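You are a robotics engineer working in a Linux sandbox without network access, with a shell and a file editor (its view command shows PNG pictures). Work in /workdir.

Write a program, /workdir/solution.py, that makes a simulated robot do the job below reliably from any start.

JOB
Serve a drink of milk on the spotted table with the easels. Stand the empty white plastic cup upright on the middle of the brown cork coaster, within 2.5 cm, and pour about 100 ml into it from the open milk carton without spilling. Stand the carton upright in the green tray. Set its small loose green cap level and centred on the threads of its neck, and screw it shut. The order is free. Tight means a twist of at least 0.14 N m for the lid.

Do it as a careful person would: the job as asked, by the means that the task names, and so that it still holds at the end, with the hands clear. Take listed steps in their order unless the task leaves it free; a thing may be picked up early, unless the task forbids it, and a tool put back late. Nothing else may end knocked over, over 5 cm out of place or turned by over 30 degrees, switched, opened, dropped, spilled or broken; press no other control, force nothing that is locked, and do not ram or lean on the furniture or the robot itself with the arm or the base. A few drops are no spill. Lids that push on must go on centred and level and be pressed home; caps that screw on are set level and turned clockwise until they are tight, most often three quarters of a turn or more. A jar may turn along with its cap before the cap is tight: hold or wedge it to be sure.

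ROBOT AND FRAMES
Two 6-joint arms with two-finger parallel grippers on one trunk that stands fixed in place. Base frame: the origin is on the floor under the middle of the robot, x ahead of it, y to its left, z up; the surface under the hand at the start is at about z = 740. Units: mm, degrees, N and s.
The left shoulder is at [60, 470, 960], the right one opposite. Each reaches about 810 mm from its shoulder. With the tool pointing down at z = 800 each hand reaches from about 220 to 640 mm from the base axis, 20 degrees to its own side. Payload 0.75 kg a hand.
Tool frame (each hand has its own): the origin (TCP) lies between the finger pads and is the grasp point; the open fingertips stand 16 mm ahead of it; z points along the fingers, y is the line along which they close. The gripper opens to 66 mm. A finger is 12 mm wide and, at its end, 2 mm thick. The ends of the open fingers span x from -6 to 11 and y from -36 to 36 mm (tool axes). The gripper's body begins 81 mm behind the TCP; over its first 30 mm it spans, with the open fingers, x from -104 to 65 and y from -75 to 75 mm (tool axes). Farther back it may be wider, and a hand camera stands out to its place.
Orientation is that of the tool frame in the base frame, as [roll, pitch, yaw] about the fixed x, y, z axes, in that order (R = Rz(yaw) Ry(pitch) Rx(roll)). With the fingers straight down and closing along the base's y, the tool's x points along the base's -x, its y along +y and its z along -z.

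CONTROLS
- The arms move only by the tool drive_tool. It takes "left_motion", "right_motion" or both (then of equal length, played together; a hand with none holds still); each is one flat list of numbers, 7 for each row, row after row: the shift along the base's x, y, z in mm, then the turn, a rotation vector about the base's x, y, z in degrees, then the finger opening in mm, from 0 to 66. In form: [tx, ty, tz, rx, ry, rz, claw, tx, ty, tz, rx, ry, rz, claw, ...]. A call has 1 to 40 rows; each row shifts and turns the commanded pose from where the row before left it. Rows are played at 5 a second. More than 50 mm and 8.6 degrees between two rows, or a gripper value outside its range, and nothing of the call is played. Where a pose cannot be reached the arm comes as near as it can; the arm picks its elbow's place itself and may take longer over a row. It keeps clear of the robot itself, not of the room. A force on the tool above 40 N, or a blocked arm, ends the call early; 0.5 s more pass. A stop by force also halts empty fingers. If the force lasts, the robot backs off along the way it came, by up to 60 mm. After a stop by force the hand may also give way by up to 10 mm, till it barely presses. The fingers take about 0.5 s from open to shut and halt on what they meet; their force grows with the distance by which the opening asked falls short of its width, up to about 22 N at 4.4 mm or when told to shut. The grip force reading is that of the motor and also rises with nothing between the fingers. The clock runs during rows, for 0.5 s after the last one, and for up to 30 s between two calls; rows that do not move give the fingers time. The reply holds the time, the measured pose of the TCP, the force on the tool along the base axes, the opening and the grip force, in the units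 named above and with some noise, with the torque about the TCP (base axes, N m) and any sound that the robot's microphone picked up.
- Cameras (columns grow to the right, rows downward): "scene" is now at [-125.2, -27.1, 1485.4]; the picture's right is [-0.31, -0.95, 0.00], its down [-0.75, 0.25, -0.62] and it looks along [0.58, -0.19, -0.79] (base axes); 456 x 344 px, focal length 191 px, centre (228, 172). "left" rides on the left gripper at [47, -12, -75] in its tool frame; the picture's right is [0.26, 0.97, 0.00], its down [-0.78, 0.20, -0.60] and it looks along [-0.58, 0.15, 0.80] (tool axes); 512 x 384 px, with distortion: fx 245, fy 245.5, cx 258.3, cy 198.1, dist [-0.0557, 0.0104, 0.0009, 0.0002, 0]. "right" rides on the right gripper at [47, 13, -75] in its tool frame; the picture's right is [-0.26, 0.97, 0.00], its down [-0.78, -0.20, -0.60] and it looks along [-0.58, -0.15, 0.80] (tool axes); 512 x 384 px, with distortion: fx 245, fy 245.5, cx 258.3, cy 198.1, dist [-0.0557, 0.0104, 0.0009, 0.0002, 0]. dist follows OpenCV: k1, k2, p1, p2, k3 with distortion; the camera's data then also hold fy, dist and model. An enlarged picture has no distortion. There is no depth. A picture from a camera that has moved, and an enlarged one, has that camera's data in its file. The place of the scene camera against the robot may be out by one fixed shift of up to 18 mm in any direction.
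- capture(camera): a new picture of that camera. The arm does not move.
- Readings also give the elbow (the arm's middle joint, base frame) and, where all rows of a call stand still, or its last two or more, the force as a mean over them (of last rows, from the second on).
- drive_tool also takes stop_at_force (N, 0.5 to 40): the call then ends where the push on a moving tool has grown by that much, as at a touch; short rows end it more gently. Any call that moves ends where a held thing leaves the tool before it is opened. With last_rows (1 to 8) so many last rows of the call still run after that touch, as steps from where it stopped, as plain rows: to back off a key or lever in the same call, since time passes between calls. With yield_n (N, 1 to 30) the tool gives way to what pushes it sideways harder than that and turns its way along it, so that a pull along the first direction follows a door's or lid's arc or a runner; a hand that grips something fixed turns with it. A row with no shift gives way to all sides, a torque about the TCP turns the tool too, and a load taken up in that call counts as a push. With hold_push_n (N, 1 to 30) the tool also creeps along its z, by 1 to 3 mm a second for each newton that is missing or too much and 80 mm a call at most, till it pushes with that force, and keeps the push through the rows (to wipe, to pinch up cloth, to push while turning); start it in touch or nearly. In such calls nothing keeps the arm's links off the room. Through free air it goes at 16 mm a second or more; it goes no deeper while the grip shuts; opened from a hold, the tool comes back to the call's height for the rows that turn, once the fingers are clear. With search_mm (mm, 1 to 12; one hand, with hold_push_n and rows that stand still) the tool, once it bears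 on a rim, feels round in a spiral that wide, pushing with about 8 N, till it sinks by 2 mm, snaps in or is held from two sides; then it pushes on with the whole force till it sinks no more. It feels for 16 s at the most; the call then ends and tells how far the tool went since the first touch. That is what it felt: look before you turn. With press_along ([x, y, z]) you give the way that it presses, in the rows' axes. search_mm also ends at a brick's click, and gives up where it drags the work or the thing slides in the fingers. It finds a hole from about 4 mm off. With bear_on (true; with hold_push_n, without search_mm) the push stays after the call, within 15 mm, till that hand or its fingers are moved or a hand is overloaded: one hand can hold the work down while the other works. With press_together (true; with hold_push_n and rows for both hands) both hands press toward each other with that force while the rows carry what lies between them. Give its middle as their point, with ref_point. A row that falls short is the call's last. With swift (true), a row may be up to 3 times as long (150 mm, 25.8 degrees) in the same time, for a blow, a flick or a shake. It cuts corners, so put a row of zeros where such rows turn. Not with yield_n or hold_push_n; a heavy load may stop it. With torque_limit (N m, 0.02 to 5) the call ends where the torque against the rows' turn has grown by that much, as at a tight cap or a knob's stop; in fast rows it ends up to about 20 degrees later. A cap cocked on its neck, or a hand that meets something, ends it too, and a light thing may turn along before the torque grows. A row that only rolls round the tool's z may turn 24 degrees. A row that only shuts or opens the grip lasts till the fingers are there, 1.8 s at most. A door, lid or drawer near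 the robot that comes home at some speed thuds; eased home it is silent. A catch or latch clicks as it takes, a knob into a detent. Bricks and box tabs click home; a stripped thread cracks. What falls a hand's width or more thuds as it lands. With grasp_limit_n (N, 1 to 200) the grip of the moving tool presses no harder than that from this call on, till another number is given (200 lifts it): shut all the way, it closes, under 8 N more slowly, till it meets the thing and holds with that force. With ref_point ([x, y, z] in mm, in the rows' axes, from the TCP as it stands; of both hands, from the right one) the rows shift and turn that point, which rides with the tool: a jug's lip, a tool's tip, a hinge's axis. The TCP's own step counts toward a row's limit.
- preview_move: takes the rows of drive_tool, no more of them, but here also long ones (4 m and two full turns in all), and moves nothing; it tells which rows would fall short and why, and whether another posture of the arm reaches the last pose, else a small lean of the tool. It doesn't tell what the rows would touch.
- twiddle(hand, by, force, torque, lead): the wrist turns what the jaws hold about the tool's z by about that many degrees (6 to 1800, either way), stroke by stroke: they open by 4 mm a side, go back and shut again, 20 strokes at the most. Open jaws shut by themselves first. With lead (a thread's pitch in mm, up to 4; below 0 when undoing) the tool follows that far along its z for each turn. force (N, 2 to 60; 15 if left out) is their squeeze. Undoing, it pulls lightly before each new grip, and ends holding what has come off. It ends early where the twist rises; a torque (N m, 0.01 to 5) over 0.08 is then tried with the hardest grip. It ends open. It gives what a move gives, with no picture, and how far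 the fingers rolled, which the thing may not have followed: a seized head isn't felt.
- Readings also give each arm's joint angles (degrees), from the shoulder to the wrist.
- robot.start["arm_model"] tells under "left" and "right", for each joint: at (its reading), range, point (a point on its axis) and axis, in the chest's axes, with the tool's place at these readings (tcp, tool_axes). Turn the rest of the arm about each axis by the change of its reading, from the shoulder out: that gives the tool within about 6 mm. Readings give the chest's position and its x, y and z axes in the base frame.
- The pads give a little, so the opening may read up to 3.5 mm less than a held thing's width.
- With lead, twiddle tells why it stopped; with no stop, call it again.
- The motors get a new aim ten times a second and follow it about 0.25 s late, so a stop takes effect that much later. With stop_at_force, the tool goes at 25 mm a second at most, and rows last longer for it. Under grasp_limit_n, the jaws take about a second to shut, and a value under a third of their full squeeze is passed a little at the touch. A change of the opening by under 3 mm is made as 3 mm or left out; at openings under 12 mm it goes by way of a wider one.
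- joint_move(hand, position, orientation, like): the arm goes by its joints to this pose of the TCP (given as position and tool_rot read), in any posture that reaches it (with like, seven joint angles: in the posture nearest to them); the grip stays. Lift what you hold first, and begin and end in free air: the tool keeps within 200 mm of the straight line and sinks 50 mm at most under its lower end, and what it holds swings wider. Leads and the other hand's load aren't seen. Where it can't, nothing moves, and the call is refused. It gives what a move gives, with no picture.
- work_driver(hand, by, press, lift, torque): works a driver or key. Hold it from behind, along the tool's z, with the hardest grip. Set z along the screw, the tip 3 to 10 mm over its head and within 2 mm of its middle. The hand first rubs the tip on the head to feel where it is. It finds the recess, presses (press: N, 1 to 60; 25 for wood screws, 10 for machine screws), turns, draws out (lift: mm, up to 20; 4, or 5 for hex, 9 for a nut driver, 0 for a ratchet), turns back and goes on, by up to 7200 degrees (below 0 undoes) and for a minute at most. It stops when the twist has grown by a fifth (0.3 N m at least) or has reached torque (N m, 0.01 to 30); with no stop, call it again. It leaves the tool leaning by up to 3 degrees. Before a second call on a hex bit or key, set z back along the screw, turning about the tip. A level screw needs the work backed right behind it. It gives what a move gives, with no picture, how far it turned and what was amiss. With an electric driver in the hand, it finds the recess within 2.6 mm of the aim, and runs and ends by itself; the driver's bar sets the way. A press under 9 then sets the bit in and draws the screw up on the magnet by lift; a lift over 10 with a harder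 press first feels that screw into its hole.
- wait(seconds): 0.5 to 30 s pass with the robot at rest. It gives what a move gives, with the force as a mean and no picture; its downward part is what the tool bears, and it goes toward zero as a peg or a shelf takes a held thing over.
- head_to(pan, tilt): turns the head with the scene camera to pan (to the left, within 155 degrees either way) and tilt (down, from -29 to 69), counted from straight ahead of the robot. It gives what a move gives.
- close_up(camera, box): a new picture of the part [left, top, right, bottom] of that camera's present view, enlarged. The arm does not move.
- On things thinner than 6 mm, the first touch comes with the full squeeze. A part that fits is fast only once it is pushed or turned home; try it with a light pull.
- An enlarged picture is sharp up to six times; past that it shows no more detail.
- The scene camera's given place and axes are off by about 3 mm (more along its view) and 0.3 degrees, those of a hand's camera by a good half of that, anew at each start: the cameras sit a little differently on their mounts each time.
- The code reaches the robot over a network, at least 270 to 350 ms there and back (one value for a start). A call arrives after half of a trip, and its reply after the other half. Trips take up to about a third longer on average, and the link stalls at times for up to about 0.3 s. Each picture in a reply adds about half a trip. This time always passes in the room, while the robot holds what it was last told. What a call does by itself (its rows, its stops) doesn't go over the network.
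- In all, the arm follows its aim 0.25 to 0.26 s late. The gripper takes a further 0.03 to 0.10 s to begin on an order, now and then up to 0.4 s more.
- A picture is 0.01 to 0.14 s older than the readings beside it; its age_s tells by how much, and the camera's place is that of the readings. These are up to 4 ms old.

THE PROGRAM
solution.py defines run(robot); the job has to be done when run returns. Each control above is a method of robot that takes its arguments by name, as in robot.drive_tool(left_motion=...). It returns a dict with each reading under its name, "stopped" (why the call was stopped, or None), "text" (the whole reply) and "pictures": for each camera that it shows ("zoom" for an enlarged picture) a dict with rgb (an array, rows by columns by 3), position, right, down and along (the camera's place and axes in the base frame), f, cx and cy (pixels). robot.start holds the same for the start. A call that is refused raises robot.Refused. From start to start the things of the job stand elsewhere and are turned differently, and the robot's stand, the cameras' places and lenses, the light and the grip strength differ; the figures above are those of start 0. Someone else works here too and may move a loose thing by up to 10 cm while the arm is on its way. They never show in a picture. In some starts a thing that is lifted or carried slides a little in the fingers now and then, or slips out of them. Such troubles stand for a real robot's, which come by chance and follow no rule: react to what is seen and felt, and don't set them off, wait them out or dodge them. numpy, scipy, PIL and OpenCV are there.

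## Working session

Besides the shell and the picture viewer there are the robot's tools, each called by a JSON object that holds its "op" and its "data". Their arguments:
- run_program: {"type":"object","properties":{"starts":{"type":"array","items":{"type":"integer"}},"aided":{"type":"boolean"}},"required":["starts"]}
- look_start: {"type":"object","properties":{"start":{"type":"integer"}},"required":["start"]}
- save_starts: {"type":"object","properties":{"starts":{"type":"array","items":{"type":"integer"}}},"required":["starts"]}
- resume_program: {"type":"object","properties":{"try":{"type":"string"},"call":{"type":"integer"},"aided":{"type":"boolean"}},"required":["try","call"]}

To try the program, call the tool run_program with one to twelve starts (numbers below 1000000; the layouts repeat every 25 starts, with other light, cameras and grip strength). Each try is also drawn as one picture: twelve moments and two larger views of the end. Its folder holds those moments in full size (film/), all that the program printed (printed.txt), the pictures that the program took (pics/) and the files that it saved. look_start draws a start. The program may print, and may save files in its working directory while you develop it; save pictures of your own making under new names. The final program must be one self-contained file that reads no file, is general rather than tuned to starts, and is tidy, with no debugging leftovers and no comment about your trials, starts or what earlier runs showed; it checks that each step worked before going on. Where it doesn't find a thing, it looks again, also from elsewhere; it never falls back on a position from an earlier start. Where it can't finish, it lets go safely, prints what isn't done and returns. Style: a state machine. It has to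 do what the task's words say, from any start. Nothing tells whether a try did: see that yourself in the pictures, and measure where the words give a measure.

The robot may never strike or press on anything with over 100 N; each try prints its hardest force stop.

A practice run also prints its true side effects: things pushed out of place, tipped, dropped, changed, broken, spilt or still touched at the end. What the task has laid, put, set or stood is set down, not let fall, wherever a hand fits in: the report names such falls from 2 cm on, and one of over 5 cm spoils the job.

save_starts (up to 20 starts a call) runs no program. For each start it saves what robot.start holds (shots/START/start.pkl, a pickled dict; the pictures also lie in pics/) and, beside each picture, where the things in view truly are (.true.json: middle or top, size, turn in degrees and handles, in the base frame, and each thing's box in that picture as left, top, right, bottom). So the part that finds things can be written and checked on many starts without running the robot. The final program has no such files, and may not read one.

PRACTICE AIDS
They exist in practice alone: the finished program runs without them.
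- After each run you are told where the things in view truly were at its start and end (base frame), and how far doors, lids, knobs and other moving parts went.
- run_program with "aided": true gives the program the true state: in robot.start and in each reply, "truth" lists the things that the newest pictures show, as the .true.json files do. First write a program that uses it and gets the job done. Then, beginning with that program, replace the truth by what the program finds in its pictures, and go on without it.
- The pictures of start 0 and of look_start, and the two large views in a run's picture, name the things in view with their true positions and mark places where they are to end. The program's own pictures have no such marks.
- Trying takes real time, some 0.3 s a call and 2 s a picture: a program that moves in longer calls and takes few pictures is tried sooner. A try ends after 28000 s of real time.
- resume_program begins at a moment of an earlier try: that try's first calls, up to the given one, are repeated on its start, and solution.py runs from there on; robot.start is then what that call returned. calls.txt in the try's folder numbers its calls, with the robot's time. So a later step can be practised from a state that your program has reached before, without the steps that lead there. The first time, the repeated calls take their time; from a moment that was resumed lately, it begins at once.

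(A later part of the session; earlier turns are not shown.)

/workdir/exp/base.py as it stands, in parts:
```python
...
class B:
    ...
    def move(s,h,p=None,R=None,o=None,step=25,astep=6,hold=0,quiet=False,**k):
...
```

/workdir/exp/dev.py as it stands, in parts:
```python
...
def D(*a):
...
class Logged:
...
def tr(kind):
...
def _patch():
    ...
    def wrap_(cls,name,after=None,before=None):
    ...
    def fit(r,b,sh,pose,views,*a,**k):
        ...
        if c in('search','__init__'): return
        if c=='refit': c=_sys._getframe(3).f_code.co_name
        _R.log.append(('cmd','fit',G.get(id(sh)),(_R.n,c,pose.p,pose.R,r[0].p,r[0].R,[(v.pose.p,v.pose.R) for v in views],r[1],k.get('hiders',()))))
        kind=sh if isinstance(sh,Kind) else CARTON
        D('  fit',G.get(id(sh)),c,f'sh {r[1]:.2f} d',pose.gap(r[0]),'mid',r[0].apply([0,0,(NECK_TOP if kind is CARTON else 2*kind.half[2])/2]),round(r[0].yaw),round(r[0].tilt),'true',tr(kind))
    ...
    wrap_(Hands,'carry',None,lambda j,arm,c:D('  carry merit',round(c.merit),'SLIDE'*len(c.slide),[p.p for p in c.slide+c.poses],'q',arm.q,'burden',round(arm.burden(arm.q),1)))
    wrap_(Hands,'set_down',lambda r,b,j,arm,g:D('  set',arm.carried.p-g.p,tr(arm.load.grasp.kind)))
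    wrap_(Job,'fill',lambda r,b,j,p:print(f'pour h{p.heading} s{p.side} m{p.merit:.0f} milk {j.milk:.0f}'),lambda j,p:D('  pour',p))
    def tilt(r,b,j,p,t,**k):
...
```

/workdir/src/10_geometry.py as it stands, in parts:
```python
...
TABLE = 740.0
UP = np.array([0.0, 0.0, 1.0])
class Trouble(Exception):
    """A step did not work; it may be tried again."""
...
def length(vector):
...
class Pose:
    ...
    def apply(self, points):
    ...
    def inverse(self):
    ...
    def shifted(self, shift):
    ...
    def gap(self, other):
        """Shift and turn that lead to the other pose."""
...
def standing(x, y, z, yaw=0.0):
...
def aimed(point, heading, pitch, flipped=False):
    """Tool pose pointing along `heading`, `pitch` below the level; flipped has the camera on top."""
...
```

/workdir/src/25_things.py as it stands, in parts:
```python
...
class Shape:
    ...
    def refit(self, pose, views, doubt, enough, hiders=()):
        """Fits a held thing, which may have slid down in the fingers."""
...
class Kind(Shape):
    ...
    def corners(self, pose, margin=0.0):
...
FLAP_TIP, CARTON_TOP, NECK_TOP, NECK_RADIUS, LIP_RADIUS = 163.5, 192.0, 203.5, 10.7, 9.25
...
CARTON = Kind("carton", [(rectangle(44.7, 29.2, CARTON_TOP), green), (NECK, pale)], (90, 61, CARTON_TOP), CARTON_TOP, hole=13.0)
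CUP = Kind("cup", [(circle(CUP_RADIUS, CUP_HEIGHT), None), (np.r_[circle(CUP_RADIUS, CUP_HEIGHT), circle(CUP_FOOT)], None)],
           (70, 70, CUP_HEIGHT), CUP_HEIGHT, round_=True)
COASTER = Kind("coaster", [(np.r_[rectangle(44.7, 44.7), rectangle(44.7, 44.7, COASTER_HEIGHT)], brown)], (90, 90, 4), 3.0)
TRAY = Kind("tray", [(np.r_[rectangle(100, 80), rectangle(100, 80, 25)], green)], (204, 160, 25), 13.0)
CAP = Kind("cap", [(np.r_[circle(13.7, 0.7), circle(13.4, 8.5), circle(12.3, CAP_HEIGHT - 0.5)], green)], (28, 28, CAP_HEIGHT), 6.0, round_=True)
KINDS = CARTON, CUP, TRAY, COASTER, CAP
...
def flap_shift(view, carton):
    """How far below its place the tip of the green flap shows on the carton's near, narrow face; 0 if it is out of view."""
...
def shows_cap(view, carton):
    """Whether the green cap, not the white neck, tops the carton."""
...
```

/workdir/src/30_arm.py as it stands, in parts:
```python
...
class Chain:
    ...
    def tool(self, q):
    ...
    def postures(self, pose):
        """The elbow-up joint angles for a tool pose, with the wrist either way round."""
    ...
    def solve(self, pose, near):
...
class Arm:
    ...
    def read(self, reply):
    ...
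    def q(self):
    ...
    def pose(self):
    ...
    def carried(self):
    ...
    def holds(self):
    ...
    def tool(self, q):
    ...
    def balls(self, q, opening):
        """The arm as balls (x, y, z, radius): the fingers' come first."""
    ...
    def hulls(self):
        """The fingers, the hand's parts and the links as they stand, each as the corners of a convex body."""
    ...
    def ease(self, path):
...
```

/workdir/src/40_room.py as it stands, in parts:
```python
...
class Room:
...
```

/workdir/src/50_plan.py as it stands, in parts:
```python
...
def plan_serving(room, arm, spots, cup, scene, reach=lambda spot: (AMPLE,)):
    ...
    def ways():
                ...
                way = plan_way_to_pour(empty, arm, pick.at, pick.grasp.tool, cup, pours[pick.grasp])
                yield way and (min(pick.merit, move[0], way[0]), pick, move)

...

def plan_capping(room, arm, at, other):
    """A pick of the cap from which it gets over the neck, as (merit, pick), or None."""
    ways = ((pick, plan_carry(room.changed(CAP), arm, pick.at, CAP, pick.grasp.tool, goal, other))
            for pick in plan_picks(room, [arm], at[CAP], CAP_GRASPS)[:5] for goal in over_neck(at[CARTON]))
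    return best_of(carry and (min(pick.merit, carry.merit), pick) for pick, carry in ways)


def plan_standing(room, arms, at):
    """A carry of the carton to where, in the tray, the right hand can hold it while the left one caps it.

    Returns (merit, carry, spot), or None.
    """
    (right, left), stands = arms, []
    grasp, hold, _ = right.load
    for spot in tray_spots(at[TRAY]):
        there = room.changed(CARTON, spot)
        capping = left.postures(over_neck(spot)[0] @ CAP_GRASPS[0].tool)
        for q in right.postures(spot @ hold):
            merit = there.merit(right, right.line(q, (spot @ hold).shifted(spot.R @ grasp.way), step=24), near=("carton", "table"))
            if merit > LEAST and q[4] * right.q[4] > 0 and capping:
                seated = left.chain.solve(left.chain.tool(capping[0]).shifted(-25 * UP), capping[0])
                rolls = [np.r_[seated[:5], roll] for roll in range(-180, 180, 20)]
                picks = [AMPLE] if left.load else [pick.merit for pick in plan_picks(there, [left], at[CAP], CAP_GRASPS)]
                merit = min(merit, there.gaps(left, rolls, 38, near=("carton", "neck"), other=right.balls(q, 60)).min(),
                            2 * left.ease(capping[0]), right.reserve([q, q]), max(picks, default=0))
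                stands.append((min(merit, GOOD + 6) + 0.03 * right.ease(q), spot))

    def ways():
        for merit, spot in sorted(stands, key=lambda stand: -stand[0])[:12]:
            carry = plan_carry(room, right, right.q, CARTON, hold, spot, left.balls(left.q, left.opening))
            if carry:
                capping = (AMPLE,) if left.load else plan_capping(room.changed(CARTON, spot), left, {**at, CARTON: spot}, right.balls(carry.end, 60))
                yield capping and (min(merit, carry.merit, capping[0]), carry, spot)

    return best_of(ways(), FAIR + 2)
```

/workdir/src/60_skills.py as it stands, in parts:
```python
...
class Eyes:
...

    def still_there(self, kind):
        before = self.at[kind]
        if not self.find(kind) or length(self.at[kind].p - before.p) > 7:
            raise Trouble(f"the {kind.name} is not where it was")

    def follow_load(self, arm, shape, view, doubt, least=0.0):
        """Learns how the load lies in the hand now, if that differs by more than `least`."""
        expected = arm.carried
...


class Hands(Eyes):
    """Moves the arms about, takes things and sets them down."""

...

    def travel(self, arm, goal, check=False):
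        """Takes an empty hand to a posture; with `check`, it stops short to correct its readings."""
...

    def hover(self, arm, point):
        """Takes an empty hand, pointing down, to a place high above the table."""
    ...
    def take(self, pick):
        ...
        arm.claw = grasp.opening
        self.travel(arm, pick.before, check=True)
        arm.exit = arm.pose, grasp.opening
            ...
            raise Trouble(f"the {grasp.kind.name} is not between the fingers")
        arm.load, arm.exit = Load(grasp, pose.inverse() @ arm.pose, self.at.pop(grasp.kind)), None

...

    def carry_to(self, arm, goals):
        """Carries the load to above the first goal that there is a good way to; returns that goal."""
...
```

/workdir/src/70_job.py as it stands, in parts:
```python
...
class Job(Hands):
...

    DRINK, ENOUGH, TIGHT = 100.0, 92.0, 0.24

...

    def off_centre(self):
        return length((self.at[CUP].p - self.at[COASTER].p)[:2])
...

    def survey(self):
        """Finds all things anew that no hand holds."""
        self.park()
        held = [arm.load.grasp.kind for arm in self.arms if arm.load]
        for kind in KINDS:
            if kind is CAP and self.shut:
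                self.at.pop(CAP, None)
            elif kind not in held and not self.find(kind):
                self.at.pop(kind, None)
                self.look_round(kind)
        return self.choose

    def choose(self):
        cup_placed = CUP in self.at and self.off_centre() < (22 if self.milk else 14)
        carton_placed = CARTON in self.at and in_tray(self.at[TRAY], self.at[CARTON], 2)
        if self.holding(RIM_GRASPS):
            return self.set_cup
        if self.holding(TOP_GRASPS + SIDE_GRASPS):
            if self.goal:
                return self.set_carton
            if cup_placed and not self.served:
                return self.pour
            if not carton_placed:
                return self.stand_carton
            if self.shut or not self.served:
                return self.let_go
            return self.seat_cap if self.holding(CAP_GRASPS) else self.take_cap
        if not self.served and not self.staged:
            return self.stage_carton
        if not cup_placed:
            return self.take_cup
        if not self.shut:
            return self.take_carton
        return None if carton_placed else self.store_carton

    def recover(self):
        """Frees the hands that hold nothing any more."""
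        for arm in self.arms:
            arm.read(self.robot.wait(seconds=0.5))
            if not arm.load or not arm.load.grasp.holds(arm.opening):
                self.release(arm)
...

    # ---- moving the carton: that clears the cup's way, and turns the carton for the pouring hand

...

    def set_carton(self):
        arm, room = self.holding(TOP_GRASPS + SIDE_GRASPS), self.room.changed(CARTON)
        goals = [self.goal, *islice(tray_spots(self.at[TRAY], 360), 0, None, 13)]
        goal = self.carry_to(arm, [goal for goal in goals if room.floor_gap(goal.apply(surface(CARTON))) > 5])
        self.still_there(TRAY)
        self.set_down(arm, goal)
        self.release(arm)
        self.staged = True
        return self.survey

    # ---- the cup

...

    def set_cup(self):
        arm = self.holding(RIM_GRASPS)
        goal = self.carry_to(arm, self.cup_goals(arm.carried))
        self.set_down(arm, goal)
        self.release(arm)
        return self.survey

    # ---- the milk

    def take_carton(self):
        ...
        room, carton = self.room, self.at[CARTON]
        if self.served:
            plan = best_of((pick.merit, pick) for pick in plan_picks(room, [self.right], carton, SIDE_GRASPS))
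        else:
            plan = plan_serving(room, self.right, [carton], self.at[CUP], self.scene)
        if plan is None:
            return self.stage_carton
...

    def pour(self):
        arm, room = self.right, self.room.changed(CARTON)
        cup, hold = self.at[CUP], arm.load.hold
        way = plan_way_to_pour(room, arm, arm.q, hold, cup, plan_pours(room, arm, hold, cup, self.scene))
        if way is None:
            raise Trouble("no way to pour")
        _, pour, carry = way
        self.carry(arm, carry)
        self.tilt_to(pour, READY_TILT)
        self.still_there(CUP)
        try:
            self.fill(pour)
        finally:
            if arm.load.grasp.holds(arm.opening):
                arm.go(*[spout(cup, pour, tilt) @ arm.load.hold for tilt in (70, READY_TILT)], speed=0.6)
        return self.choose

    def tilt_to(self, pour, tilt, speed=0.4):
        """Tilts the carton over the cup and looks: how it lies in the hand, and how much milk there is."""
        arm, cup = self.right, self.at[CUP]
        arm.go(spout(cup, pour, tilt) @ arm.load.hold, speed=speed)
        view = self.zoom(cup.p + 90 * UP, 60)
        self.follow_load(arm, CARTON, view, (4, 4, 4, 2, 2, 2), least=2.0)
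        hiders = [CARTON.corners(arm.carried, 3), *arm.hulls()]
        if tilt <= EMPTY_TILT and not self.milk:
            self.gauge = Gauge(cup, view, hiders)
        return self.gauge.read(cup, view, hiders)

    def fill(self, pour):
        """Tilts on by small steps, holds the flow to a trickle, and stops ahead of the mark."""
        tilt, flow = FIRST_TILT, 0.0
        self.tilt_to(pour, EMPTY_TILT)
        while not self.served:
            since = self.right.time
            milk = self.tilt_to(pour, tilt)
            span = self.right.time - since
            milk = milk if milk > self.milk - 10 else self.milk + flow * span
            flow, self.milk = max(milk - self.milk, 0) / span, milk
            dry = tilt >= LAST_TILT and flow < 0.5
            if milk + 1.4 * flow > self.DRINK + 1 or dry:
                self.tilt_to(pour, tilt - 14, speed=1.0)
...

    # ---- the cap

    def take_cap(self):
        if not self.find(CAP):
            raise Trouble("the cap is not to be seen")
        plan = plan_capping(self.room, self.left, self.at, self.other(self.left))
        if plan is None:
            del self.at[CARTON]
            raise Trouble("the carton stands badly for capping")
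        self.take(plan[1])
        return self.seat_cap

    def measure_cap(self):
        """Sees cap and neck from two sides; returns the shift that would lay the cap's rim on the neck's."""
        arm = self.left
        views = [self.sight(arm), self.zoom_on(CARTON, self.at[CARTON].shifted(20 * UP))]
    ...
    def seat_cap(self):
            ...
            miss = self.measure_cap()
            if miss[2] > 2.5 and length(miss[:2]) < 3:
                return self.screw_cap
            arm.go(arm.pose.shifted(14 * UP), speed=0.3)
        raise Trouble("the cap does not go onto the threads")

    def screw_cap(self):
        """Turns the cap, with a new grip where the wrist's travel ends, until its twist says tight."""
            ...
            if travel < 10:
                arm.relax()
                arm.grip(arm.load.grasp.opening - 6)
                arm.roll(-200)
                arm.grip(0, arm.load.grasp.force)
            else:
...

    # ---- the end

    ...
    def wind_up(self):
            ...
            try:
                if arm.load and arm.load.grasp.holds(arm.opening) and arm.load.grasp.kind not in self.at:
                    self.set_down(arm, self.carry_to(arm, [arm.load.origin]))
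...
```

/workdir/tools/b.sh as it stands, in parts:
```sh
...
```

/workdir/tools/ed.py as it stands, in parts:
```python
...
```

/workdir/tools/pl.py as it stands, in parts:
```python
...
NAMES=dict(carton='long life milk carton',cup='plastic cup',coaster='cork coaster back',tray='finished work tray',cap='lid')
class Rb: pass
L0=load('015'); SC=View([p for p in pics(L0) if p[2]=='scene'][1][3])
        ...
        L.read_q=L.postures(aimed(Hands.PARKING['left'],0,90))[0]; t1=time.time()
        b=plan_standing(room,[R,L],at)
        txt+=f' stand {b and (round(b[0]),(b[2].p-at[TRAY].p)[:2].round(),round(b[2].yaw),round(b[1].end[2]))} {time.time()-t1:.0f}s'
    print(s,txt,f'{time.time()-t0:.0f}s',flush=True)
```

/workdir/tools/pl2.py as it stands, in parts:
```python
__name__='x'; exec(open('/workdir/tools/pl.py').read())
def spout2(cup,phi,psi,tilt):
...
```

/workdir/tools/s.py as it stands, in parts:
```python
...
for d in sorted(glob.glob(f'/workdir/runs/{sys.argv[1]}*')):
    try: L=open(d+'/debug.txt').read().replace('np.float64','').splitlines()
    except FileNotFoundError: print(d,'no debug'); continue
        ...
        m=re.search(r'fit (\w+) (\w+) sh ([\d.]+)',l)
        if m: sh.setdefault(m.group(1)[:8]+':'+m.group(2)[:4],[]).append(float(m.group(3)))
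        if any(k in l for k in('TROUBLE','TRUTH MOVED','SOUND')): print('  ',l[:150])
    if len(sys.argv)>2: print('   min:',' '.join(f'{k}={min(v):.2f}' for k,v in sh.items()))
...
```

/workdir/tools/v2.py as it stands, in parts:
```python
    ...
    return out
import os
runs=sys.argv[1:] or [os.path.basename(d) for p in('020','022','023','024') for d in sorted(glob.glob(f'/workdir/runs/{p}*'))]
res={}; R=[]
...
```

```bash
cd /workdir; cat /tmp/pl_a.txt /tmp/pl_b.txt | sed 's/array//g' | cut -c1-330
```

```text
0  [cup (11, 'rR1 y-23 m16 q2=58') serve (14, 'rS1 y52 m14 q2=134')] stage 20 rT1 y52 m25 q2=99  -> [  0. -15.   4.] [cup (18, 'rR4 y-123 m25 q2=69') serve (22, 'rS0 y90 m25 q2=105')] pour h180 s90 m22+7.5 c18  stand (17, ([0., 0.]), 90, 102) 2s 29s
1  [cup (18, 'rR0 y106 m25 q2=66') serve (14, 'rS1 y55 m14 q2=124')] stage 13 lT4 y-125 m20 q2=71  -> [-36. -15.   4.] [cup (18, 'rR0 y106 m25 q2=66') serve (13, 'rS1 y90 m21 q2=81')] pour h180 s75 m9+5.4 c8 SLIDE stand (12, ([0., 0.]), 75, 78) 4s 33s
2  [cup (18, 'rR0 y170 m25 q2=98') serve None] stage 20 rT5 y-14 m20 q2=85  -> [-36. -15.   4.] [cup (18, 'rR0 y170 m25 q2=98') serve (21, 'rS1 y75 m21 q2=107')] pour h190 s90 m22+7.5 c24  stand (12, ([0., 0.]), 45, 96) 3s 28s
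3  [cup (18, 'rR4 y-25 m25 q2=76') serve None] stage 19 rT1 y135 m25 q2=103  -> [-18. -15.   4.] [cup (18, 'rR4 y-25 m25 q2=76') serve (19, 'rS0 y75 m25 q2=114')] pour h90 s75 m25+5.4 c17  stand (17, ([-18., -15.]), 75, 114) 2s 22s
4  [cup (18, 'rR0 y77 m25 q2=75') serve (10, 'rS2 y65 m10 q2=107')] stage 17 lT4 y-115 m20 q2=72  -> [ -78. -148.    0.] [cup (18, 'rR0 y77 m25 q2=75') serve (19, 'rS0 y75 m20 q2=112')] pour h90 s75 m21+5.4 c25  stand (12, ([-36., -15.]), 75, 74) 2s 29s
5  [cup (18, 'rR4 y-11 m25 q2=98') serve None] stage 19 rT0 y-176 m25 q2=82  -> [-18. -15.   4.] [cup (18, 'rR4 y-51 m25 q2=97') serve (19, 'rS0 y105 m21 q2=106')] pour h180 s75 m25+5.4 c17  stand (8, ([-36., -15.]), 105, 109) 79s 107s
6  [cup (22, 'rR4 y-69 m25 q2=103') serve None] stage 19 rT1 y117 m25 q2=111  -> [-18. -15.   4.] [cup (18, 'rR4 y-69 m25 q2=103') serve (19, 'rS0 y75 m25 q2=114')] pour h80 s75 m20+5.4 c16  stand (16, ([-18., -15.]), 75, 114) 4s 32s
7  [cup (18, 'rR0 y-179 m25 q2=92') serve None] stage 19 rT0 y-144 m25 q2=76  -> [  0. -15.   4.] [cup (18, 'rR4 y-79 m25 q2=103') serve (19, 'rS0 y105 m25 q2=93')] pour h90 s0 m25+4.6 c17  stand (18, ([-18.,   0.]), 105, 94) 2s 31s
8  [cup (25, 'rR0 y85 m25 q2=66') serve None] stage 13 rS0 y46 m25 q2=121  -> [-36. -15.   4.] [cup (18, 'rR0 y85 m25 q2=66') serve (13, 'rS1 y90 m21 q2=83')] pour h180 s90 m25+7.1 c6 SLIDE stand (12, ([-36., -15.]), 90, 83) 6s 47s
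9  [cup (18, 'rR0 y89 m25 q2=56') serve (21, 'rS1 y57 m21 q2=126')] pour h90 s90 m19+7.5 c16  stand (12, ([-36., -15.]), 75, 79) 3s 8s
10  [cup (21, 'rR4 y-38 m25 q2=64') serve None] stage 13 lT0 y-81 m25 q2=71  -> [-36. -15.   4.] [cup (18, 'rR4 y-38 m25 q2=64') serve (13, 'rS1 y90 m21 q2=89')] pour h240 s-90 m12+7.5 c6 SLIDE stand (12, ([0., 0.]), 90, 79) 6s 52s
11  [cup (18, 'rR4 y-28 m25 q2=75') serve None] stage 17 rT0 y-172 m25 q2=95  -> [-36. -15.   4.] [cup (18, 'rR4 y-28 m25 q2=75') serve (19, 'rS0 y75 m25 q2=110')] pour h90 s75 m25+5.4 c18  stand (14, ([-36.,   0.]), 75, 107) 10s 35s
12  [cup (16, 'rR2 y71 m16 q2=65') serve (7, 'rS2 y82 m7 q2=70')] stage 12 rS1 y82 m12 q2=73 SLIDE -> [ -67. -153.    0.] [cup (18, 'rR3 y51 m25 q2=63') serve (21, 'rS1 y45 m21 q2=106')] pour h100 s90 m24+7.5 c25  stand (10, ([-36., -15.]), 75, 64) 6s 93s
13  [cup (11, 'rR5 y-108 m14 q2=72') serve None] stage 14 rT6 y107 m14 q2=74  -> [0. 0. 4.] [cup (15, 'rR2 y-28 m25 q2=66') serve (21, 'rS1 y75 m21 q2=109')] pour h190 s90 m25+7.5 c25  stand (12, ([-36.,   0.]), 60, 115) 5s 53s
14  [cup (18, 'rR0 y176 m25 q2=91') serve None] stage 19 rT5 y107 m20 q2=118  -> [ 18. -15.   4.] [cup (18, 'rR4 y-44 m25 q2=99') serve (19, 'rS1 y75 m21 q2=106')] pour h100 s75 m15+5.4 c18  stand (8, ([  0., -15.]), 75, 108) 83s 113s
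15  [cup (18, 'rR0 y88 m25 q2=55') serve None] stage 13 lS1 y-38 m17 q2=70 SLIDE -> [ -85. -193.    0.] [cup (18, 'rR0 y88 m25 q2=55') serve (15, 'rS1 y75 m15 q2=110')] pour h90 s90 m10+7.5 c15  stand (8, ([-36., -15.]), 75, 60) 27s 75s
16  [cup (18, 'rR0 y96 m25 q2=66') serve (11, 'rS2 y23 m11 q2=81')] stage 14 lT6 y23 m14 q2=65 SLIDE -> [ -47. -144.    0.] [cup (18, 'rR0 y96 m25 q2=66') serve (16, 'rS1 y15 m20 q2=83')] pour h110 s90 m22+7.5 c8 SLIDE stand (11, ([-36., -15.]), 75, 64) 1s 39s
17  [cup (18, 'rR2 y69 m25 q2=91') serve (11, 'rS2 y11 m11 q2=97')] stage 11 rT5 y11 m20 q2=81  -> [-36. -15.   4.] [cup (18, 'rR4 y-31 m25 q2=78') serve (11, 'rS2 y90 m11 q2=86')] pour h180 s75 m25+5.4 c6 SLIDE stand None 107s 162s
18  [cup (18, 'rR0 y85 m25 q2=90') serve (11, 'rS2 y18 m11 q2=109')] stage 17 rT5 y18 m20 q2=91  -> [-36. -15.   4.] [cup (18, 'rR0 y85 m25 q2=90') serve (21, 'rS1 y75 m21 q2=107')] pour h180 s90 m14+7.3 c25  stand (12, ([0., 0.]), 45, 96) 5s 35s
19  [cup (18, 'rR4 y-21 m25 q2=65') serve None] stage 19 rT4 y100 m20 q2=101  -> [-36. -15.   4.] [cup (18, 'rR4 y-21 m25 q2=65') serve (19, 'rS1 y75 m21 q2=100')] pour h100 s75 m16+5.0 c15  stand (12, ([  0., -15.]), 30, 87) 5s 30s
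20  [cup (25, 'rR0 y155 m25 q2=74') serve (13, 'rS1 y-40 m13 q2=72')] stage 16 rT0 y140 m25 q2=75  -> [-36. -15.   4.] [cup (18, 'rR0 y95 m25 q2=87') serve (16, 'rS0 y105 m19 q2=100')] pour h70 s0 m19+2.1 c25  stand (17, ([0., 0.]), 90, 102) 2s 27s
21  [cup (20, 'rR4 y-48 m25 q2=90') serve None] stage 19 rT0 y-171 m25 q2=89  -> [-18. -15.   4.] [cup (18, 'rR4 y-28 m25 q2=91') serve (19, 'rS0 y105 m25 q2=97')] pour h190 s75 m21+5.4 c17  stand (17, ([-18., -15.]), 105, 97) 3s 35s
```

```bash
cd /workdir; sleep 100; tail -3 /tmp/pl_b.txt | sed 's/array//g' | cut -c1-330; python - <<'EOF'
exec(open('/workdir/tools/ed.py').read())
sub(P,"yield way and (min(pick.merit, move[0], way[0]), pick, move)","yield way and (min(pick.merit, move[0], way[1].merit, way[2].merit), pick, move)")
sub('tools/pl.py',"        b=plan_standing(room,[R,L],at)\n","        pickle.dump(({k.name:v for k,v in at.items()},room,R.read_q,SIDE_GRASPS.index(p.grasp),w[1]),open(f'/tmp/stand_{s}.pkl','wb'))\n        b=plan_standing(room,[R,L],at) if not os.environ.get('NOSTAND') else None\n")
sub('tools/pl.py',"class Rb: pass","import os\nclass Rb: pass")
EOF
(NOSTAND=1 python tools/pl.py 5 17 1 > /tmp/pl_a.txt 2>&1 & NOSTAND=1 python tools/pl.py 14 8 10 > /tmp/pl_b.txt 2>&1; wait); cat /tmp/pl_a.txt /tmp/pl_b.txt | sed 's/array//g' | cut -c1-330
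```

```text
21  [cup (20, 'rR4 y-48 m25 q2=90') serve None] stage 19 rT0 y-171 m25 q2=89  -> [-18. -15.   4.] [cup (18, 'rR4 y-28 m25 q2=91') serve (19, 'rS0 y105 m25 q2=97')] pour h190 s75 m21+5.4 c17  stand (17, ([-18., -15.]), 105, 97) 3s 35s
22  [cup (15, 'rR4 y-86 m25 q2=89') serve (14, 'rS1 y117 m14 q2=125')] stage 19 rT1 y117 m25 q2=115  -> [-18. -15.   4.] [cup (18, 'rR4 y-86 m25 q2=89') serve (19, 'rS0 y75 m25 q2=114')] pour h80 s75 m16+5.4 c19  stand (19, ([-18., -15.]), 75, 114) 3s 22s
23  [cup (18, 'rR5 y-81 m25 q2=69') serve (18, 'rS1 y12 m21 q2=82')] pour h110 s75 m24+5.4 c13 SLIDE stand (12, ([-36., -15.]), 90, 81) 5s 14s
5  [cup (18, 'rR4 y-11 m25 q2=98') serve None] stage 17 rT0 y-176 m25 q2=82  -> [-18. -15.   4.] [cup (18, 'rR4 y-51 m25 q2=97') serve (17, 'rS0 y105 m21 q2=106')] pour h180 s75 m25+5.4 c17  stand None 0s 36s
17  [cup (18, 'rR2 y69 m25 q2=91') serve (11, 'rS2 y11 m11 q2=97')] stage 15 rT4 y11 m20 q2=81  -> [  67. -151.    0.] [cup (18, 'rR4 y-31 m25 q2=78') serve (15, 'rS1 y0 m21 q2=84')] pour h100 s75 m15+5.4 c16  stand None 0s 52s
1  [cup (18, 'rR0 y106 m25 q2=66') serve (14, 'rS1 y55 m14 q2=124')] stage 14 rT1 y55 m25 q2=86  -> [ -85. -154.    0.] [cup (18, 'rR0 y106 m25 q2=66') serve (14, 'rS1 y75 m19 q2=124')] pour h250 s-90 m14+5.0 c16  stand None 0s 40s
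14  [cup (18, 'rR0 y176 m25 q2=91') serve None] stage 15 rT5 y107 m20 q2=118  -> [ 18. -15.   4.] [cup (18, 'rR4 y-44 m25 q2=99') serve (15, 'rS1 y75 m21 q2=106')] pour h100 s75 m15+5.4 c18  stand None 0s 40s
8  [cup (25, 'rR0 y85 m25 q2=66') serve None] stage 16 rT1 y46 m25 q2=81  -> [ -62. -145.    0.] [cup (18, 'rR0 y85 m25 q2=66') serve (21, 'rS1 y30 m21 q2=120')] pour h180 s90 m25+7.1 c22  stand None 0s 44s
10  [cup (21, 'rR4 y-38 m25 q2=64') serve None] stage 20 rT1 y99 m25 q2=85  -> [  54. -145.    0.] [cup (18, 'rR0 y82 m25 q2=64') serve (21, 'rS1 y15 m21 q2=97')] pour h90 s0 m22+4.6 c21  stand None 0s 41s

```

```bash
cd /workdir; cat > /tmp/q5.py <<'EOF'
exec(open('/workdir/tools/pl.py').read().split("if __name__")[0])
for s in map(int,sys.argv[1:]):
    L,R,_,_=setup(s); at,room,q,gi,pour=pickle.load(open(f'/tmp/stand_{s}.pkl','rb')); at={k:at[k.name] for k in KINDS}
    g=SIDE_GRASPS[gi]; R.read_q=q; R.load=Load(g,g.tool,None); L.read_q=L.postures(aimed(Hands.PARKING['left'],0,90))[0]
    print('##',s,'pour',pour.heading,pour.side,'q',q.round(),'tool',R.pose.p.round(),'tray',at[TRAY].p,'cup',at[CUP].p)
    oc,op=plan_carry,plan_capping
    def plan_carry(room,arm,q,kind,hold,goal,other=None):
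        t=time.time(); r=oc(room,arm,q,kind,hold,goal,other)
        if kind is CARTON: print('  carry',(goal.p-at[TRAY].p)[:2].round(),round(goal.yaw),r and (round(r.merit,1),r.end.round()),f'{time.time()-t:.1f}s')
        return r
    def plan_capping(*a):
        t=time.time(); r=op(*a); print('     cap',r and round(r[0],1),f'{time.time()-t:.1f}s'); return r
    b=plan_standing(room,[R,L],at); print(b and b[0]); plan_carry,plan_capping=oc,op
EOF
(python /tmp/q5.py 5 17 > /tmp/pl_a.txt 2>&1 & python /tmp/q5.py 14 1 > /tmp/pl_b.txt 2>&1; wait); cat /tmp/pl_a.txt /tmp/pl_b.txt | sed 's/array//g;s/np.float64//g' | cut -c1-200
```

```text
## 5 pour 180 75 q [  6.  23. 130. -94. -74. -38.] tool [ 363. -247.  893.] tray [290.  40. 740.] cup [ 253. -240.  744.]
  carry [-36. -15.] 105 ((14.4), ([ 50.,  45., 109., -60., -71.,  22.])) 0.9s
     cap 7.7 6.5s
  carry [ 36. -15.] 90 ((18.1), ([ 47.,  46., 107., -48., -66.,  20.])) 0.3s
     cap 7.7 7.9s
  carry [-36.   0.] 105 ((16.4), ([ 51.,  46., 106., -59., -69.,  23.])) 0.2s
     cap 7.7 6.6s
  carry [-18. -15.] 105 ((16.7), ([ 48.,  46., 106., -62., -71.,  24.])) 0.2s
     cap 7.7 6.6s
  carry [36.  0.] 90 ((16.9), ([ 49.,  47., 104., -47., -64.,  21.])) 0.2s
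     cap 7.7 4.9s
  carry [-18.   0.] 105 ((16.4), ([ 50.,  47., 103., -61., -69.,  26.])) 0.2s
     cap 7.7 6.0s
  carry [  0. -15.] 105 ((16.7), ([ 46.,  47., 103., -65., -71.,  27.])) 0.2s
     cap 7.7 8.0s
  carry [36. 15.] 90 ((16.5), ([ 50.,  48., 102., -46., -62.,  22.])) 0.4s
     cap None 4.5s
  carry [0. 0.] 105 ((16.4), ([ 48.,  48., 100., -64., -69.,  28.])) 0.2s
     cap 7.7 5.7s
  carry [ 18. -15.] 105 ((16.7), ([ 44.,  49., 100., -67., -71.,  29.])) 0.2s
     cap 7.7 7.3s
  carry [ 0. 15.] 105 ((16.5), ([ 49.,  50.,  97., -63., -68.,  29.])) 0.2s
     cap None 1.7s
  carry [18.  0.] 105 ((17.9), ([ 46.,  50.,  97., -66., -69.,  30.])) 0.3s
     cap 7.7 6.8s
7.698812985521766
## 17 pour 100 75 q [  63.   14.  142. -107.   61.   85.] tool [ 364. -244.  893.] tray [340. 140. 740.] cup [ 352. -135.  744.]
  carry [0. 0.] 90 ((19.2), ([  56.,   52.,   79.,  119.,   38., -137.])) 0.3s
     cap 14.1 1.5s
11.90096742138794
## 14 pour 100 75 q [ 62.   5. 161.  68. -64. -84.] tool [ 322. -329.  893.] tray [290.  90. 740.] cup [ 310. -220.  744.]
  carry [  0. -15.] 75 ((18.2), ([ 63.,  40., 108., -17., -42.,   9.])) 0.6s
     cap 7.7 7.1s
  carry [ 18. -15.] 75 ((18.0), ([ 61.,  40., 106., -21., -41.,  12.])) 0.7s
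     cap 7.7 7.2s
  carry [-18. -15.] 90 ((9.4), ([ 59.,  41., 106., -44., -46.,  24.])) 0.9s
     cap 7.7 7.2s
  carry [ 36. -15.] 75 ((16.1), ([ 59.,  41., 104., -24., -40.,  14.])) 0.7s
     cap 7.7 7.8s
  carry [18.  0.] 60 ((19.1), ([ 69.,  42., 103.,  14., -39.,  -8.])) 0.7s
     cap 7.7 7.4s
  carry [  0. -15.] 90 ((9.3), ([ 56.,  42., 103., -48., -46.,  26.])) 0.9s
     cap 7.7 8.3s
  carry [18.  0.] 75 ((17.0), ([ 62.,  42., 103., -20., -39.,  12.])) 0.8s
     cap 7.7 8.3s
  carry [-18.   0.] 90 ((8.7), ([ 60.,  42., 102., -44., -44.,  25.])) 0.8s
     cap 7.7 6.9s
  carry [36.  0.] 60 ((22.4), ([ 67.,  42., 102.,  11., -37.,  -7.])) 0.7s
     cap 7.7 6.6s
  carry [ 18. -15.] 90 ((9.5), ([ 54.,  43., 101., -51., -46.,  29.])) 0.7s
     cap 7.7 5.5s
  carry [36.  0.] 75 ((15.6), ([ 60.,  43., 101., -24., -38.,  15.])) 0.7s
     cap 7.7 5.9s
  carry [0. 0.] 90 ((9.5), ([ 58.,  43., 100., -48., -44.,  28.])) 0.6s
     cap 7.7 4.9s
7.698812985521542
## 1 pour 250 -90 q [ 69.  49.  85.  83. -73.  21.] tool [430. -35. 881.] tray [390. 140. 740.] cup [ 399. -140.  744.]
  carry [0. 0.] 75 ((17.4), ([ 56.,  53.,  78., -40., -28.,  31.])) 0.4s
     cap 17.3 0.5s
11.909240396514045
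```

```bash
cd /workdir; cat > /tmp/e2.py <<'EOF'
exec(open('/workdir/tools/ed.py').read())
def between(p,a,b,new):
    s=open('/workdir/'+p).read(); i=s.index(a); j=s.index(b,i+1) if b else len(s); open('/workdir/'+p,'w').write(s[:i]+new+s[j:])
between(P,"def plan_capping(",None,'''def plan_capping(room, arm, at, other):
    """A pick of the cap from which it gets over the neck, as (merit, pick), or None."""
    picks = plan_picks(room, [arm], at[CAP], CAP_GRASPS)[:5]
    ways = ((pick, plan_carry(room.changed(CAP), arm, pick.at, CAP, pick.grasp.tool, goal, other))
            for pick in picks for goal in over_neck(at[CARTON]))
    return best_of((carry and (min(pick.merit, carry.merit), pick) for pick, carry in ways), min([GOOD] + [pick.merit for pick in picks[:1]]))


def plan_standing(room, arms, at, start, grasp, hold):
    """A carry of the carton, from the posture `start`, to where in the tray the right hand can hold it while the left one caps it.

    Returns (merit, carry, spot), or None.
    """
    (right, left), room, stands = arms, room.changed(CARTON), []
    loose = CAP in at and not left.load and at[CAP].p[2] < TABLE + CARTON_TOP
    for spot in tray_spots(at[TRAY]):
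        there = room.changed(CARTON, spot)
        capping = left.postures(over_neck(spot)[0] @ CAP_GRASPS[0].tool)
        for q in right.postures(spot @ hold):
            merit = there.merit(right, right.line(q, (spot @ hold).shifted(spot.R @ grasp.way), step=24), near=("carton", "table"))
            if merit > LEAST and q[4] * start[4] > 0 and capping:
                seated = left.chain.solve(left.chain.tool(capping[0]).shifted(-25 * UP), capping[0])
                rolls = [np.r_[seated[:5], roll] for roll in range(-180, 180, 20)]
                picks = [pick.merit for pick in plan_picks(there, [left], at[CAP], CAP_GRASPS)] if loose else [AMPLE]
                merit = min(merit, there.gaps(left, rolls, 38, near=("carton", "neck"), other=right.balls(q, 60)).min(),
                            2 * left.ease(capping[0]), right.reserve([q, q]), max(picks, default=0), GOOD + 6)
                stands.append((merit, 0.03 * right.ease(q) + 0.05 * left.ease(capping[0]), spot))

    def ways():
        for merit, _, spot in sorted(stands, key=lambda stand: -stand[0] - stand[1])[:12]:
            carry = plan_carry(room, right, start, CARTON, hold, spot, left.balls(left.q, left.opening))
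            if carry:
                capping = plan_capping(room.changed(CARTON, spot), left, {**at, CARTON: spot}, right.balls(carry.end, 60)) if loose else (AMPLE,)
                yield capping and (min(merit, carry.merit, capping[0]), carry, spot)

    return best_of(ways(), min(GOOD, max((stand[0] for stand in stands), default=0)) - 2)
''')
sub('tools/pl.py',"plan_standing(room,[R,L],at)","plan_standing(room,[R,L],at,R.q,p.grasp,hold)")

between(S,"    def follow_load(","class Hands",'''    def follow_load(self, arm, view, hiders=(), least=0.0):
        """Learns how the load lies in the hand now, if that differs by more than `least`; tells whether it could see that."""
        grasp, expected = arm.load.grasp, arm.carried
        pose, share = grasp.kind.refit(expected, [view], (4, 4, 4, grasp.sway, grasp.sway, 2 * (not grasp.kind.round)), 0.65, hiders)
        if share > 0.4 and length(expected.gap(pose)) > least:
            arm.load = arm.load._replace(hold=pose.inverse() @ arm.pose)
        return share > 0.4

    def check_load(self, arm):
        """Makes sure that the hand still has its load, and learns how far that has slid."""
        grasp, hold, _ = arm.load
        if not arm.holds:
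            raise Trouble(f"the {grasp.kind.name} has slipped out")
        view = self.sight(arm)
        if grasp not in SIDE_GRASPS:
            self.follow_load(arm, view, least=1.5)
            return
        shift = flap_shift(view, arm.carried)
        if shift > 6:
            arm.load = arm.load._replace(hold=hold.shifted(shift * UP))
        else:
            self.follow_load(arm, self.zoom_on(CARTON, arm.carried), arm.hulls(), least=1.5)


''')
between(S,"    def travel(","    def hover(",'''    def travel(self, arm, goal, target=None):
        """Takes an empty hand to a posture. Bound for a `target`, it stops short to check on that and on its readings."""
        route = self.room.route(arm, goal, self.other(arm))
        if route is None:
            raise Trouble("no free way for the arm")
        for q in route[:-1]:
            self.swing(arm, q)
        if target:
            pose, there = arm.tool(goal), arm.balls(goal, 0)[:, :3]
            far = [q for q in np.linspace(arm.q, goal, 60)[5:] if length(arm.balls(q, 0)[:, :3] - there).max() > 70]
            if far:
                self.swing(arm, far[-1])
                self.sight(arm)
                goal = arm.chain.solve(pose.shifted(-arm.error[6:]), goal)
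            if self.at[target].p[2] < TABLE + CARTON_TOP:
                self.still_there(target)
        self.swing(arm, goal)

''')
sub(S,"self.travel(arm, pick.before, check=True)","self.travel(arm, pick.before, grasp.kind)")
between(S,"        arm.load, arm.exit = Load(","    def carry_to(",'''        arm.load, arm.exit, self.at[grasp.kind] = Load(grasp, pose.inverse() @ arm.pose, pose), None, pose

    def carry(self, arm, carry):
        """Lifts the load and carries it on; one that doesn't come up well is put back."""
        kind, slide = arm.load.grasp.kind, arm.slide
        stood = self.at.pop(kind, None)
        for pose in carry.slide:
            arm.go(pose, speed=0.25, free=False)
        if stood:
            arm.load = arm.load._replace(origin=standing(*arm.carried.p[:2], self.level(kind, arm.carried), arm.carried.yaw))
        arm.go(carry.poses[0], speed=0.4, within=5)
        weak = arm.pose.p[2] < carry.poses[0].p[2] - 10
        if weak:
            arm.strength = min(arm.strength, arm.burden(arm.q)) - 0.3
            arm.relax()
        self.check_load(arm)
        if stood and (weak or arm.slipping):
            self.set_down(arm, arm.load.origin)
            self.release(arm)
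            raise Trouble(f"the {kind.name} did not come up with the hand")
        arm.go(*[pose.shifted(max(arm.slide - slide, 0) * UP) for pose in carry.poses[1:]], speed=0.7)
        self.check_load(arm)

''')

between(J,"    DRINK, ENOUGH","    def off_centre(",'''    DRINK, ENOUGH, TIGHT = 100.0, 92.0, 0.22

    def __init__(self, robot):
        super().__init__(robot)
        self.gauge, self.milk, self.goal, self.turned = None, 0.0, None, 0.0
        self.staged = self.served = self.seated = self.shut = False

    def work(self):
        state, visits = self.begin, Counter()
        while state and visits[state] < (60 if state in (self.choose, self.survey, self.recover) else 8):
            visits[state] += 1
            try:
                state = state()
            except (Trouble, self.robot.Refused, ValueError, LookupError) as trouble:
                print(f"{state.__name__}: {trouble}")
                visits[state] += 11 * (state in (self.survey, self.recover))
                state = self.recover
        self.wind_up()

''')
between(J,"    def survey(","    # ---- moving the carton",'''    def survey(self):
        """Finds all things anew that no hand holds."""
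        self.park()
        held = [arm.load.grasp.kind for arm in self.arms if arm.load]
        for kind in KINDS:
            if kind not in held and not (kind is CAP and self.find_cap_on_neck()) and not self.find(kind):
                self.at.pop(kind, None)
                self.look_round(kind)
        return self.choose

    def find_cap_on_neck(self):
        """Looks whether a cap that was set on the neck is still there."""
        if self.seated and CARTON in self.at:
            self.at.pop(CAP, None)
            self.seated = shows_cap(self.zoom_on(CARTON, self.at[CARTON]), self.at[CARTON])
            self.shut &= self.seated
            if self.seated and not self.shut:
                self.at[CAP] = standing(*self.at[CARTON].apply((NECK_TOP - 6) * UP))
        return self.seated

    def choose(self):
        cup_placed = CUP in self.at and self.off_centre() < (22 if self.milk else 14)
        carton_placed = CARTON in self.at and in_tray(self.at[TRAY], self.at[CARTON], 2)
        arm = self.holding(TOP_GRASPS + SIDE_GRASPS)
        if self.holding(RIM_GRASPS):
            return self.set_cup
        if arm:
            if self.goal or arm.slipping:
                return self.let_go if CARTON in self.at else self.set_carton
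            if cup_placed and not self.served:
                return self.pour
            if not carton_placed:
                return self.stand_carton if self.served else self.set_carton
            if self.shut or not self.served:
                return self.let_go
            if not self.holding(CAP_GRASPS):
                return self.take_cap
            return self.screw_cap if self.seated else self.seat_cap
        if not self.served and not self.staged:
            return self.stage_carton
        if not cup_placed:
            return self.take_cup
        if not self.shut:
            return self.take_carton
        return None if carton_placed else self.store_carton

    def recover(self):
        """Frees the hands that hold nothing any more, or only a cap that sits on the neck."""
        for arm in self.arms:
            arm.read(self.robot.wait(seconds=0.5))
            if not arm.holds or self.seated and arm.load.grasp.kind is CAP:
                self.release(arm)
        return self.survey if self.furniture else self.begin

''')
between(J,"    def set_carton(","    # ---- the cup",'''    def set_carton(self):
        """Sets the carton down at its goal; without one, where it came from; failing that, in the tray."""
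        arm, room = self.holding(TOP_GRASPS + SIDE_GRASPS), self.room.changed(CARTON)
        goals = [self.goal or arm.load.origin, *islice(tray_spots(self.at[TRAY], 360), 0, None, 13)]
        goal = self.carry_to(arm, [goal for goal in goals if room.floor_gap(goal.apply(surface(CARTON))) > 4])
        self.still_there(TRAY)
        self.set_down(arm, goal)
        self.staged = True
        return self.let_go

''')
between(J,"    def set_cup(","    # ---- the milk",'''    def set_cup(self):
        arm = self.holding(RIM_GRASPS)
        self.find(COASTER)
        goal = self.carry_to(arm, self.cup_goals(arm.carried))
        self.still_there(COASTER)
        self.set_down(arm, goal)
        return self.let_go

''')
between(J,"        if self.served:\n            plan = best_of","        else:\n",'''        if self.served:
            ways = ((pick, plan_standing(room, self.arms, self.at, pick.at, pick.grasp, pick.grasp.tool))
                    for pick in plan_picks(room, [self.right], carton, SIDE_GRASPS)[:6])
            plan = best_of((stand and (min(pick.merit, stand[0]), pick) for pick, stand in ways), FAIR - 2)
''')
between(J,"    def pour(","    # ---- the cap",'''    def pour(self):
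        arm, room = self.right, self.room.changed(CARTON)
        cup, hold = self.at[CUP], arm.load.hold
        way = plan_way_to_pour(room, arm, arm.q, hold, cup, plan_pours(room, arm, hold, cup, self.scene))
        if way is None:
            self.staged = False
            return self.let_go if CARTON in self.at else self.set_carton
        _, pour, carry = way
        self.carry(arm, carry)
        if not arm.slipping:
            self.still_there(CUP)
            try:
                self.fill(pour)
            finally:
                if arm.holds:
                    arm.go(*[spout(cup, pour, tilt) @ arm.load.hold for tilt in (FIRST_TILT, READY_TILT)], speed=0.6)
        return self.choose

    def tilt_to(self, pour, tilt, speed=0.4):
        """Tilts the carton over the cup and looks: how it lies in the hand, and how much milk there is."""
        arm, cup = self.right, self.at[CUP]
        arm.go(spout(cup, pour, tilt) @ arm.load.hold, speed=speed)
        view = self.zoom(cup.p + 95 * UP, 66)
        self.follow_load(arm, view, arm.hulls(), least=2.0)
        hiders = [CARTON.corners(arm.carried, 3), *arm.hulls()]
        if tilt <= READY_TILT and not self.milk:
            self.gauge = Gauge(cup, view, hiders)
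        return self.gauge.read(cup, view, hiders)

    def fill(self, pour):
        """Tilts on by small steps, keeps the flow to a thin stream, and stops ahead of the mark."""
        tilt, flow = FIRST_TILT, 0.0
        self.tilt_to(pour, READY_TILT)
        while not self.served:
            since = self.right.time
            seen = self.tilt_to(pour, tilt)
            span = self.right.time - since
            if self.milk:
                surprise = np.clip(seen - self.milk - flow * span, -10, 20) if seen else 0.0
                self.milk, flow = self.milk + flow * span + 0.7 * surprise, max(flow + 0.4 * surprise / span, 0)
            elif seen:
                self.milk, flow = min(seen, 50), 4.0
            dry = tilt >= LAST_TILT and flow < 0.5
            if self.milk + 1.8 * flow > self.DRINK or dry:
                self.tilt_to(pour, tilt - 14, speed=1.0)
                self.robot.wait(seconds=3)
                self.milk, flow = self.tilt_to(pour, tilt - 14) or self.milk, 0.0
                self.served = self.milk > self.ENOUGH or dry
            else:
                wanted = np.clip((self.DRINK - self.milk) / 7, 3, 5.5)
                step = np.clip(0.5 + 0.2 * (wanted - flow), 0, 1.5) if self.milk else 0.9
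                tilt = min(tilt + step, LAST_TILT)

    def stand_carton(self):
        arm = self.right
        self.find(TRAY)
        plan = plan_standing(self.room, self.arms, self.at, arm.q, arm.load.grasp, arm.load.hold)
        if plan is None:
            return self.let_go if CARTON in self.at else self.set_carton
        self.carry(arm, plan[1])
        self.still_there(TRAY)
        self.set_down(arm, plan[2])
        if not self.confirm(CARTON, self.at[CARTON], 0.4):
            self.release(arm)
            raise Trouble("the carton does not stand as it should")
        return self.choose

''')
between(J,"    def take_cap(","    def measure_cap(",'''    def take_cap(self):
        if not self.seated and not self.find(CAP):
            raise Trouble("the cap is not to be seen")
        if self.seated:
            plan = best_of((pick.merit, pick) for pick in plan_picks(self.room, [self.left], self.at[CAP], CAP_GRASPS))
        else:
            plan = plan_capping(self.room, self.left, self.at, self.other(self.left))
        if plan is None:
            return self.stand_carton
        self.take(plan[1])
        return self.choose

''')
sub(J,'''            if miss[2] > 2.5 and length(miss[:2]) < 3:
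''','''            if miss[2] > 2.5 and length(miss[:2]) < 3:
                self.seated, self.turned = True, 0.0
''')
between(J,"    def screw_cap(","    # ---- the end",'''    def regrip_cap(self):
        """Takes the seated cap anew, at the full depth and with the wrist turned back."""
        arm = self.left
        arm.relax()
        arm.grip(arm.load.grasp.opening - 6)
        arm.roll(min(arm.read_q[5] - 90, 0))
        if arm.slide > 1.5:
            arm.go(arm.pose.shifted(-arm.slide * UP), speed=0.2, within=0.8)
            arm.load = arm.load._replace(hold=arm.load.grasp.tool)
        arm.grip(0, arm.load.grasp.force)

    def screw_cap(self):
        """Turns the cap until its twist says tight twice running. One that binds at once is cocked, and is set anew."""
        arm, twists = self.left, [0.0, 0.0]
        while min(twists[-2:]) < self.TIGHT and twists[-1] < 1.7 * self.TIGHT:
            if self.turned > 900 or not arm.holds:
                self.seated = not arm.holds
                raise Trouble("the cap does not get tight")
            travel = arm.read_q[5] - arm.chain.low[5] - 12
            if travel < 10 or arm.slipping:
                self.regrip_cap()
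            else:
                step = min(travel, 45 if self.turned < 180 and twists[-1] < 0.1 else 12 if twists[-1] < 0.18 else 7)
                arm.roll(step)
                self.turned += step
                twists.append(arm.twist)
        if self.turned < 130:
            arm.roll(-self.turned - 30)
            self.seated = False
            raise Trouble("the cap is cocked")
        self.shut = True
        return self.let_go

''')
sub(J,'''                arm.relax()
                self.release(arm)
        return self.survey''','''                arm.relax()
                self.release(arm)
        self.goal = None
        return self.survey''')
sub(J,"if arm.load and arm.load.grasp.holds(arm.opening) and arm.load.grasp.kind not in self.at:","if arm.holds and arm.load.grasp.kind not in self.at and not (self.seated and arm is self.left):")
sub(DV,"'fit',G.get(id(sh)),c,f'sh","'fit',G.get(id(sh)),c,f'sh")
sub(DV,"        if c=='refit': c=_sys._getframe(3).f_code.co_name\n","        if c=='refit': c=_sys._getframe(3).f_code.co_name\n        if c=='follow_load': c={'check_load':'check','tilt_to':'tilt'}.get(_sys._getframe(4).f_code.co_name,c)+_R.tag[:3]\n")
sub(DV,"    wrap_(Hands,'set_down'","    wrap_(Eyes,'check_load',lambda r,b,j,arm:D('  LOAD',arm.load.grasp.kind.name,'slide',round(arm.slide,1),'SLID'*bool(arm.slide>0.6*arm.load.grasp.give),'tilt',round(arm.carried.tilt),arm.carried.apply([0,0,(NECK_TOP if arm.load.grasp.kind is CARTON else 2*arm.load.grasp.kind.half[2])/2]),tr(arm.load.grasp.kind)))\n    wrap_(Hands,'set_down'")
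sub(DV,"print(f'pour h{p.heading} s{p.side} m{p.merit:.0f} milk {j.milk:.0f}')","print(f'pour h{p.heading} s{p.side} m{p.merit:.0f}')")
sub('tools/s.py',"('TROUBLE','TRUTH MOVED','SOUND')","('TROUBLE','SOUND','SLID ')")
sub('tools/s.py',"m.group(2)[:4]","m.group(2)[:8]")
EOF
python /tmp/e2.py; tools/b.sh
```

```text
built
Traceback (most recent call last):
  File "/tmp/e2.py", line 339, in <module>
    sub(DV,"'fit',G.get(id(sh)),c,f'sh","'fit',G.get(id(sh)),c,f'sh")
    ~~~^^^^^^^^^^^^^^^^^^^^^^^^^^^^^^^^^^^^^^^^^^^^^^^^^^^^^^^^^^^^^^
  File "<string>", line 2, in sub
AssertionError: ('/workdir/exp/dev.py', "'fit',G.get(id(sh)),c,f'sh")
```

```bash
cd /workdir; cat > /tmp/e3.py <<'EOF'
exec(open('/workdir/tools/ed.py').read())
sub(DV,"        if c=='refit': c=_sys._getframe(3).f_code.co_name\n","        if c=='refit': c=_sys._getframe(3).f_code.co_name\n        if c=='follow_load': c={'check_load':'check','tilt_to':'tilt'}.get(_sys._getframe(4).f_code.co_name,c)+_R.tag[:3]\n")
sub(DV,"    wrap_(Hands,'set_down'","    wrap_(Eyes,'check_load',lambda r,b,j,arm:D('  LOAD',arm.load.grasp.kind.name,'slide',round(arm.slide,1),'SLID'*bool(arm.slide>0.6*arm.load.grasp.give),'tilt',round(arm.carried.tilt),arm.carried.apply([0,0,(NECK_TOP if arm.load.grasp.kind is CARTON else 2*arm.load.grasp.kind.half[2])/2]),tr(arm.load.grasp.kind)))\n    wrap_(Hands,'set_down'")
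sub(DV,"print(f'pour h{p.heading} s{p.side} m{p.merit:.0f} milk {j.milk:.0f}')","print(f'pour h{p.heading} s{p.side} m{p.merit:.0f}')")
sub('tools/s.py',"('TROUBLE','TRUTH MOVED','SOUND')","('TROUBLE','SOUND','SLID ')")
sub('tools/s.py',"m.group(2)[:4]","m.group(2)[:8]")
sub(J,'''        """Looks whether a cap that was set on the neck is still there."""
        if self.seated and CARTON in self.at:''','''        """Looks whether the cap, once it has left the table, sits on the neck."""
        if CARTON in self.at and (self.seated or CAP not in self.at):''')
sub(J,'''        arm, twists = self.left, [0.0, 0.0]
''','''        arm, twists = self.left, [0.0, 0.0]
        self.at.pop(CAP, None)
''')
sub(J,"                self.seated = not arm.holds\n","                self.seated = False\n")
sub(S,'''    def still_there(self, kind):
        before = self.at[kind]
        if not self.find(kind) or length(self.at[kind].p - before.p) > 7:
            raise Trouble(f"the {kind.name} is not where it was")''','''    def still_there(self, kind):
        """Raises if the thing is seen elsewhere than it was; tells whether it was found at all."""
        before, found = self.at[kind], self.find(kind)
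        if length(self.at[kind].p - before.p) > 8:
            raise Trouble(f"the {kind.name} has been moved")
        return found''')
sub(J,'''            self.still_there(CUP)
''','''            if not self.still_there(CUP):
                raise Trouble("the cup is not to be seen")
''')
sub(S,'''by more than `least`; tells whether it could see that."""''','''by more than `least`."""''')
sub(S,"        return share > 0.4\n","")
EOF
python /tmp/e3.py; tools/b.sh
```

```text
built
```

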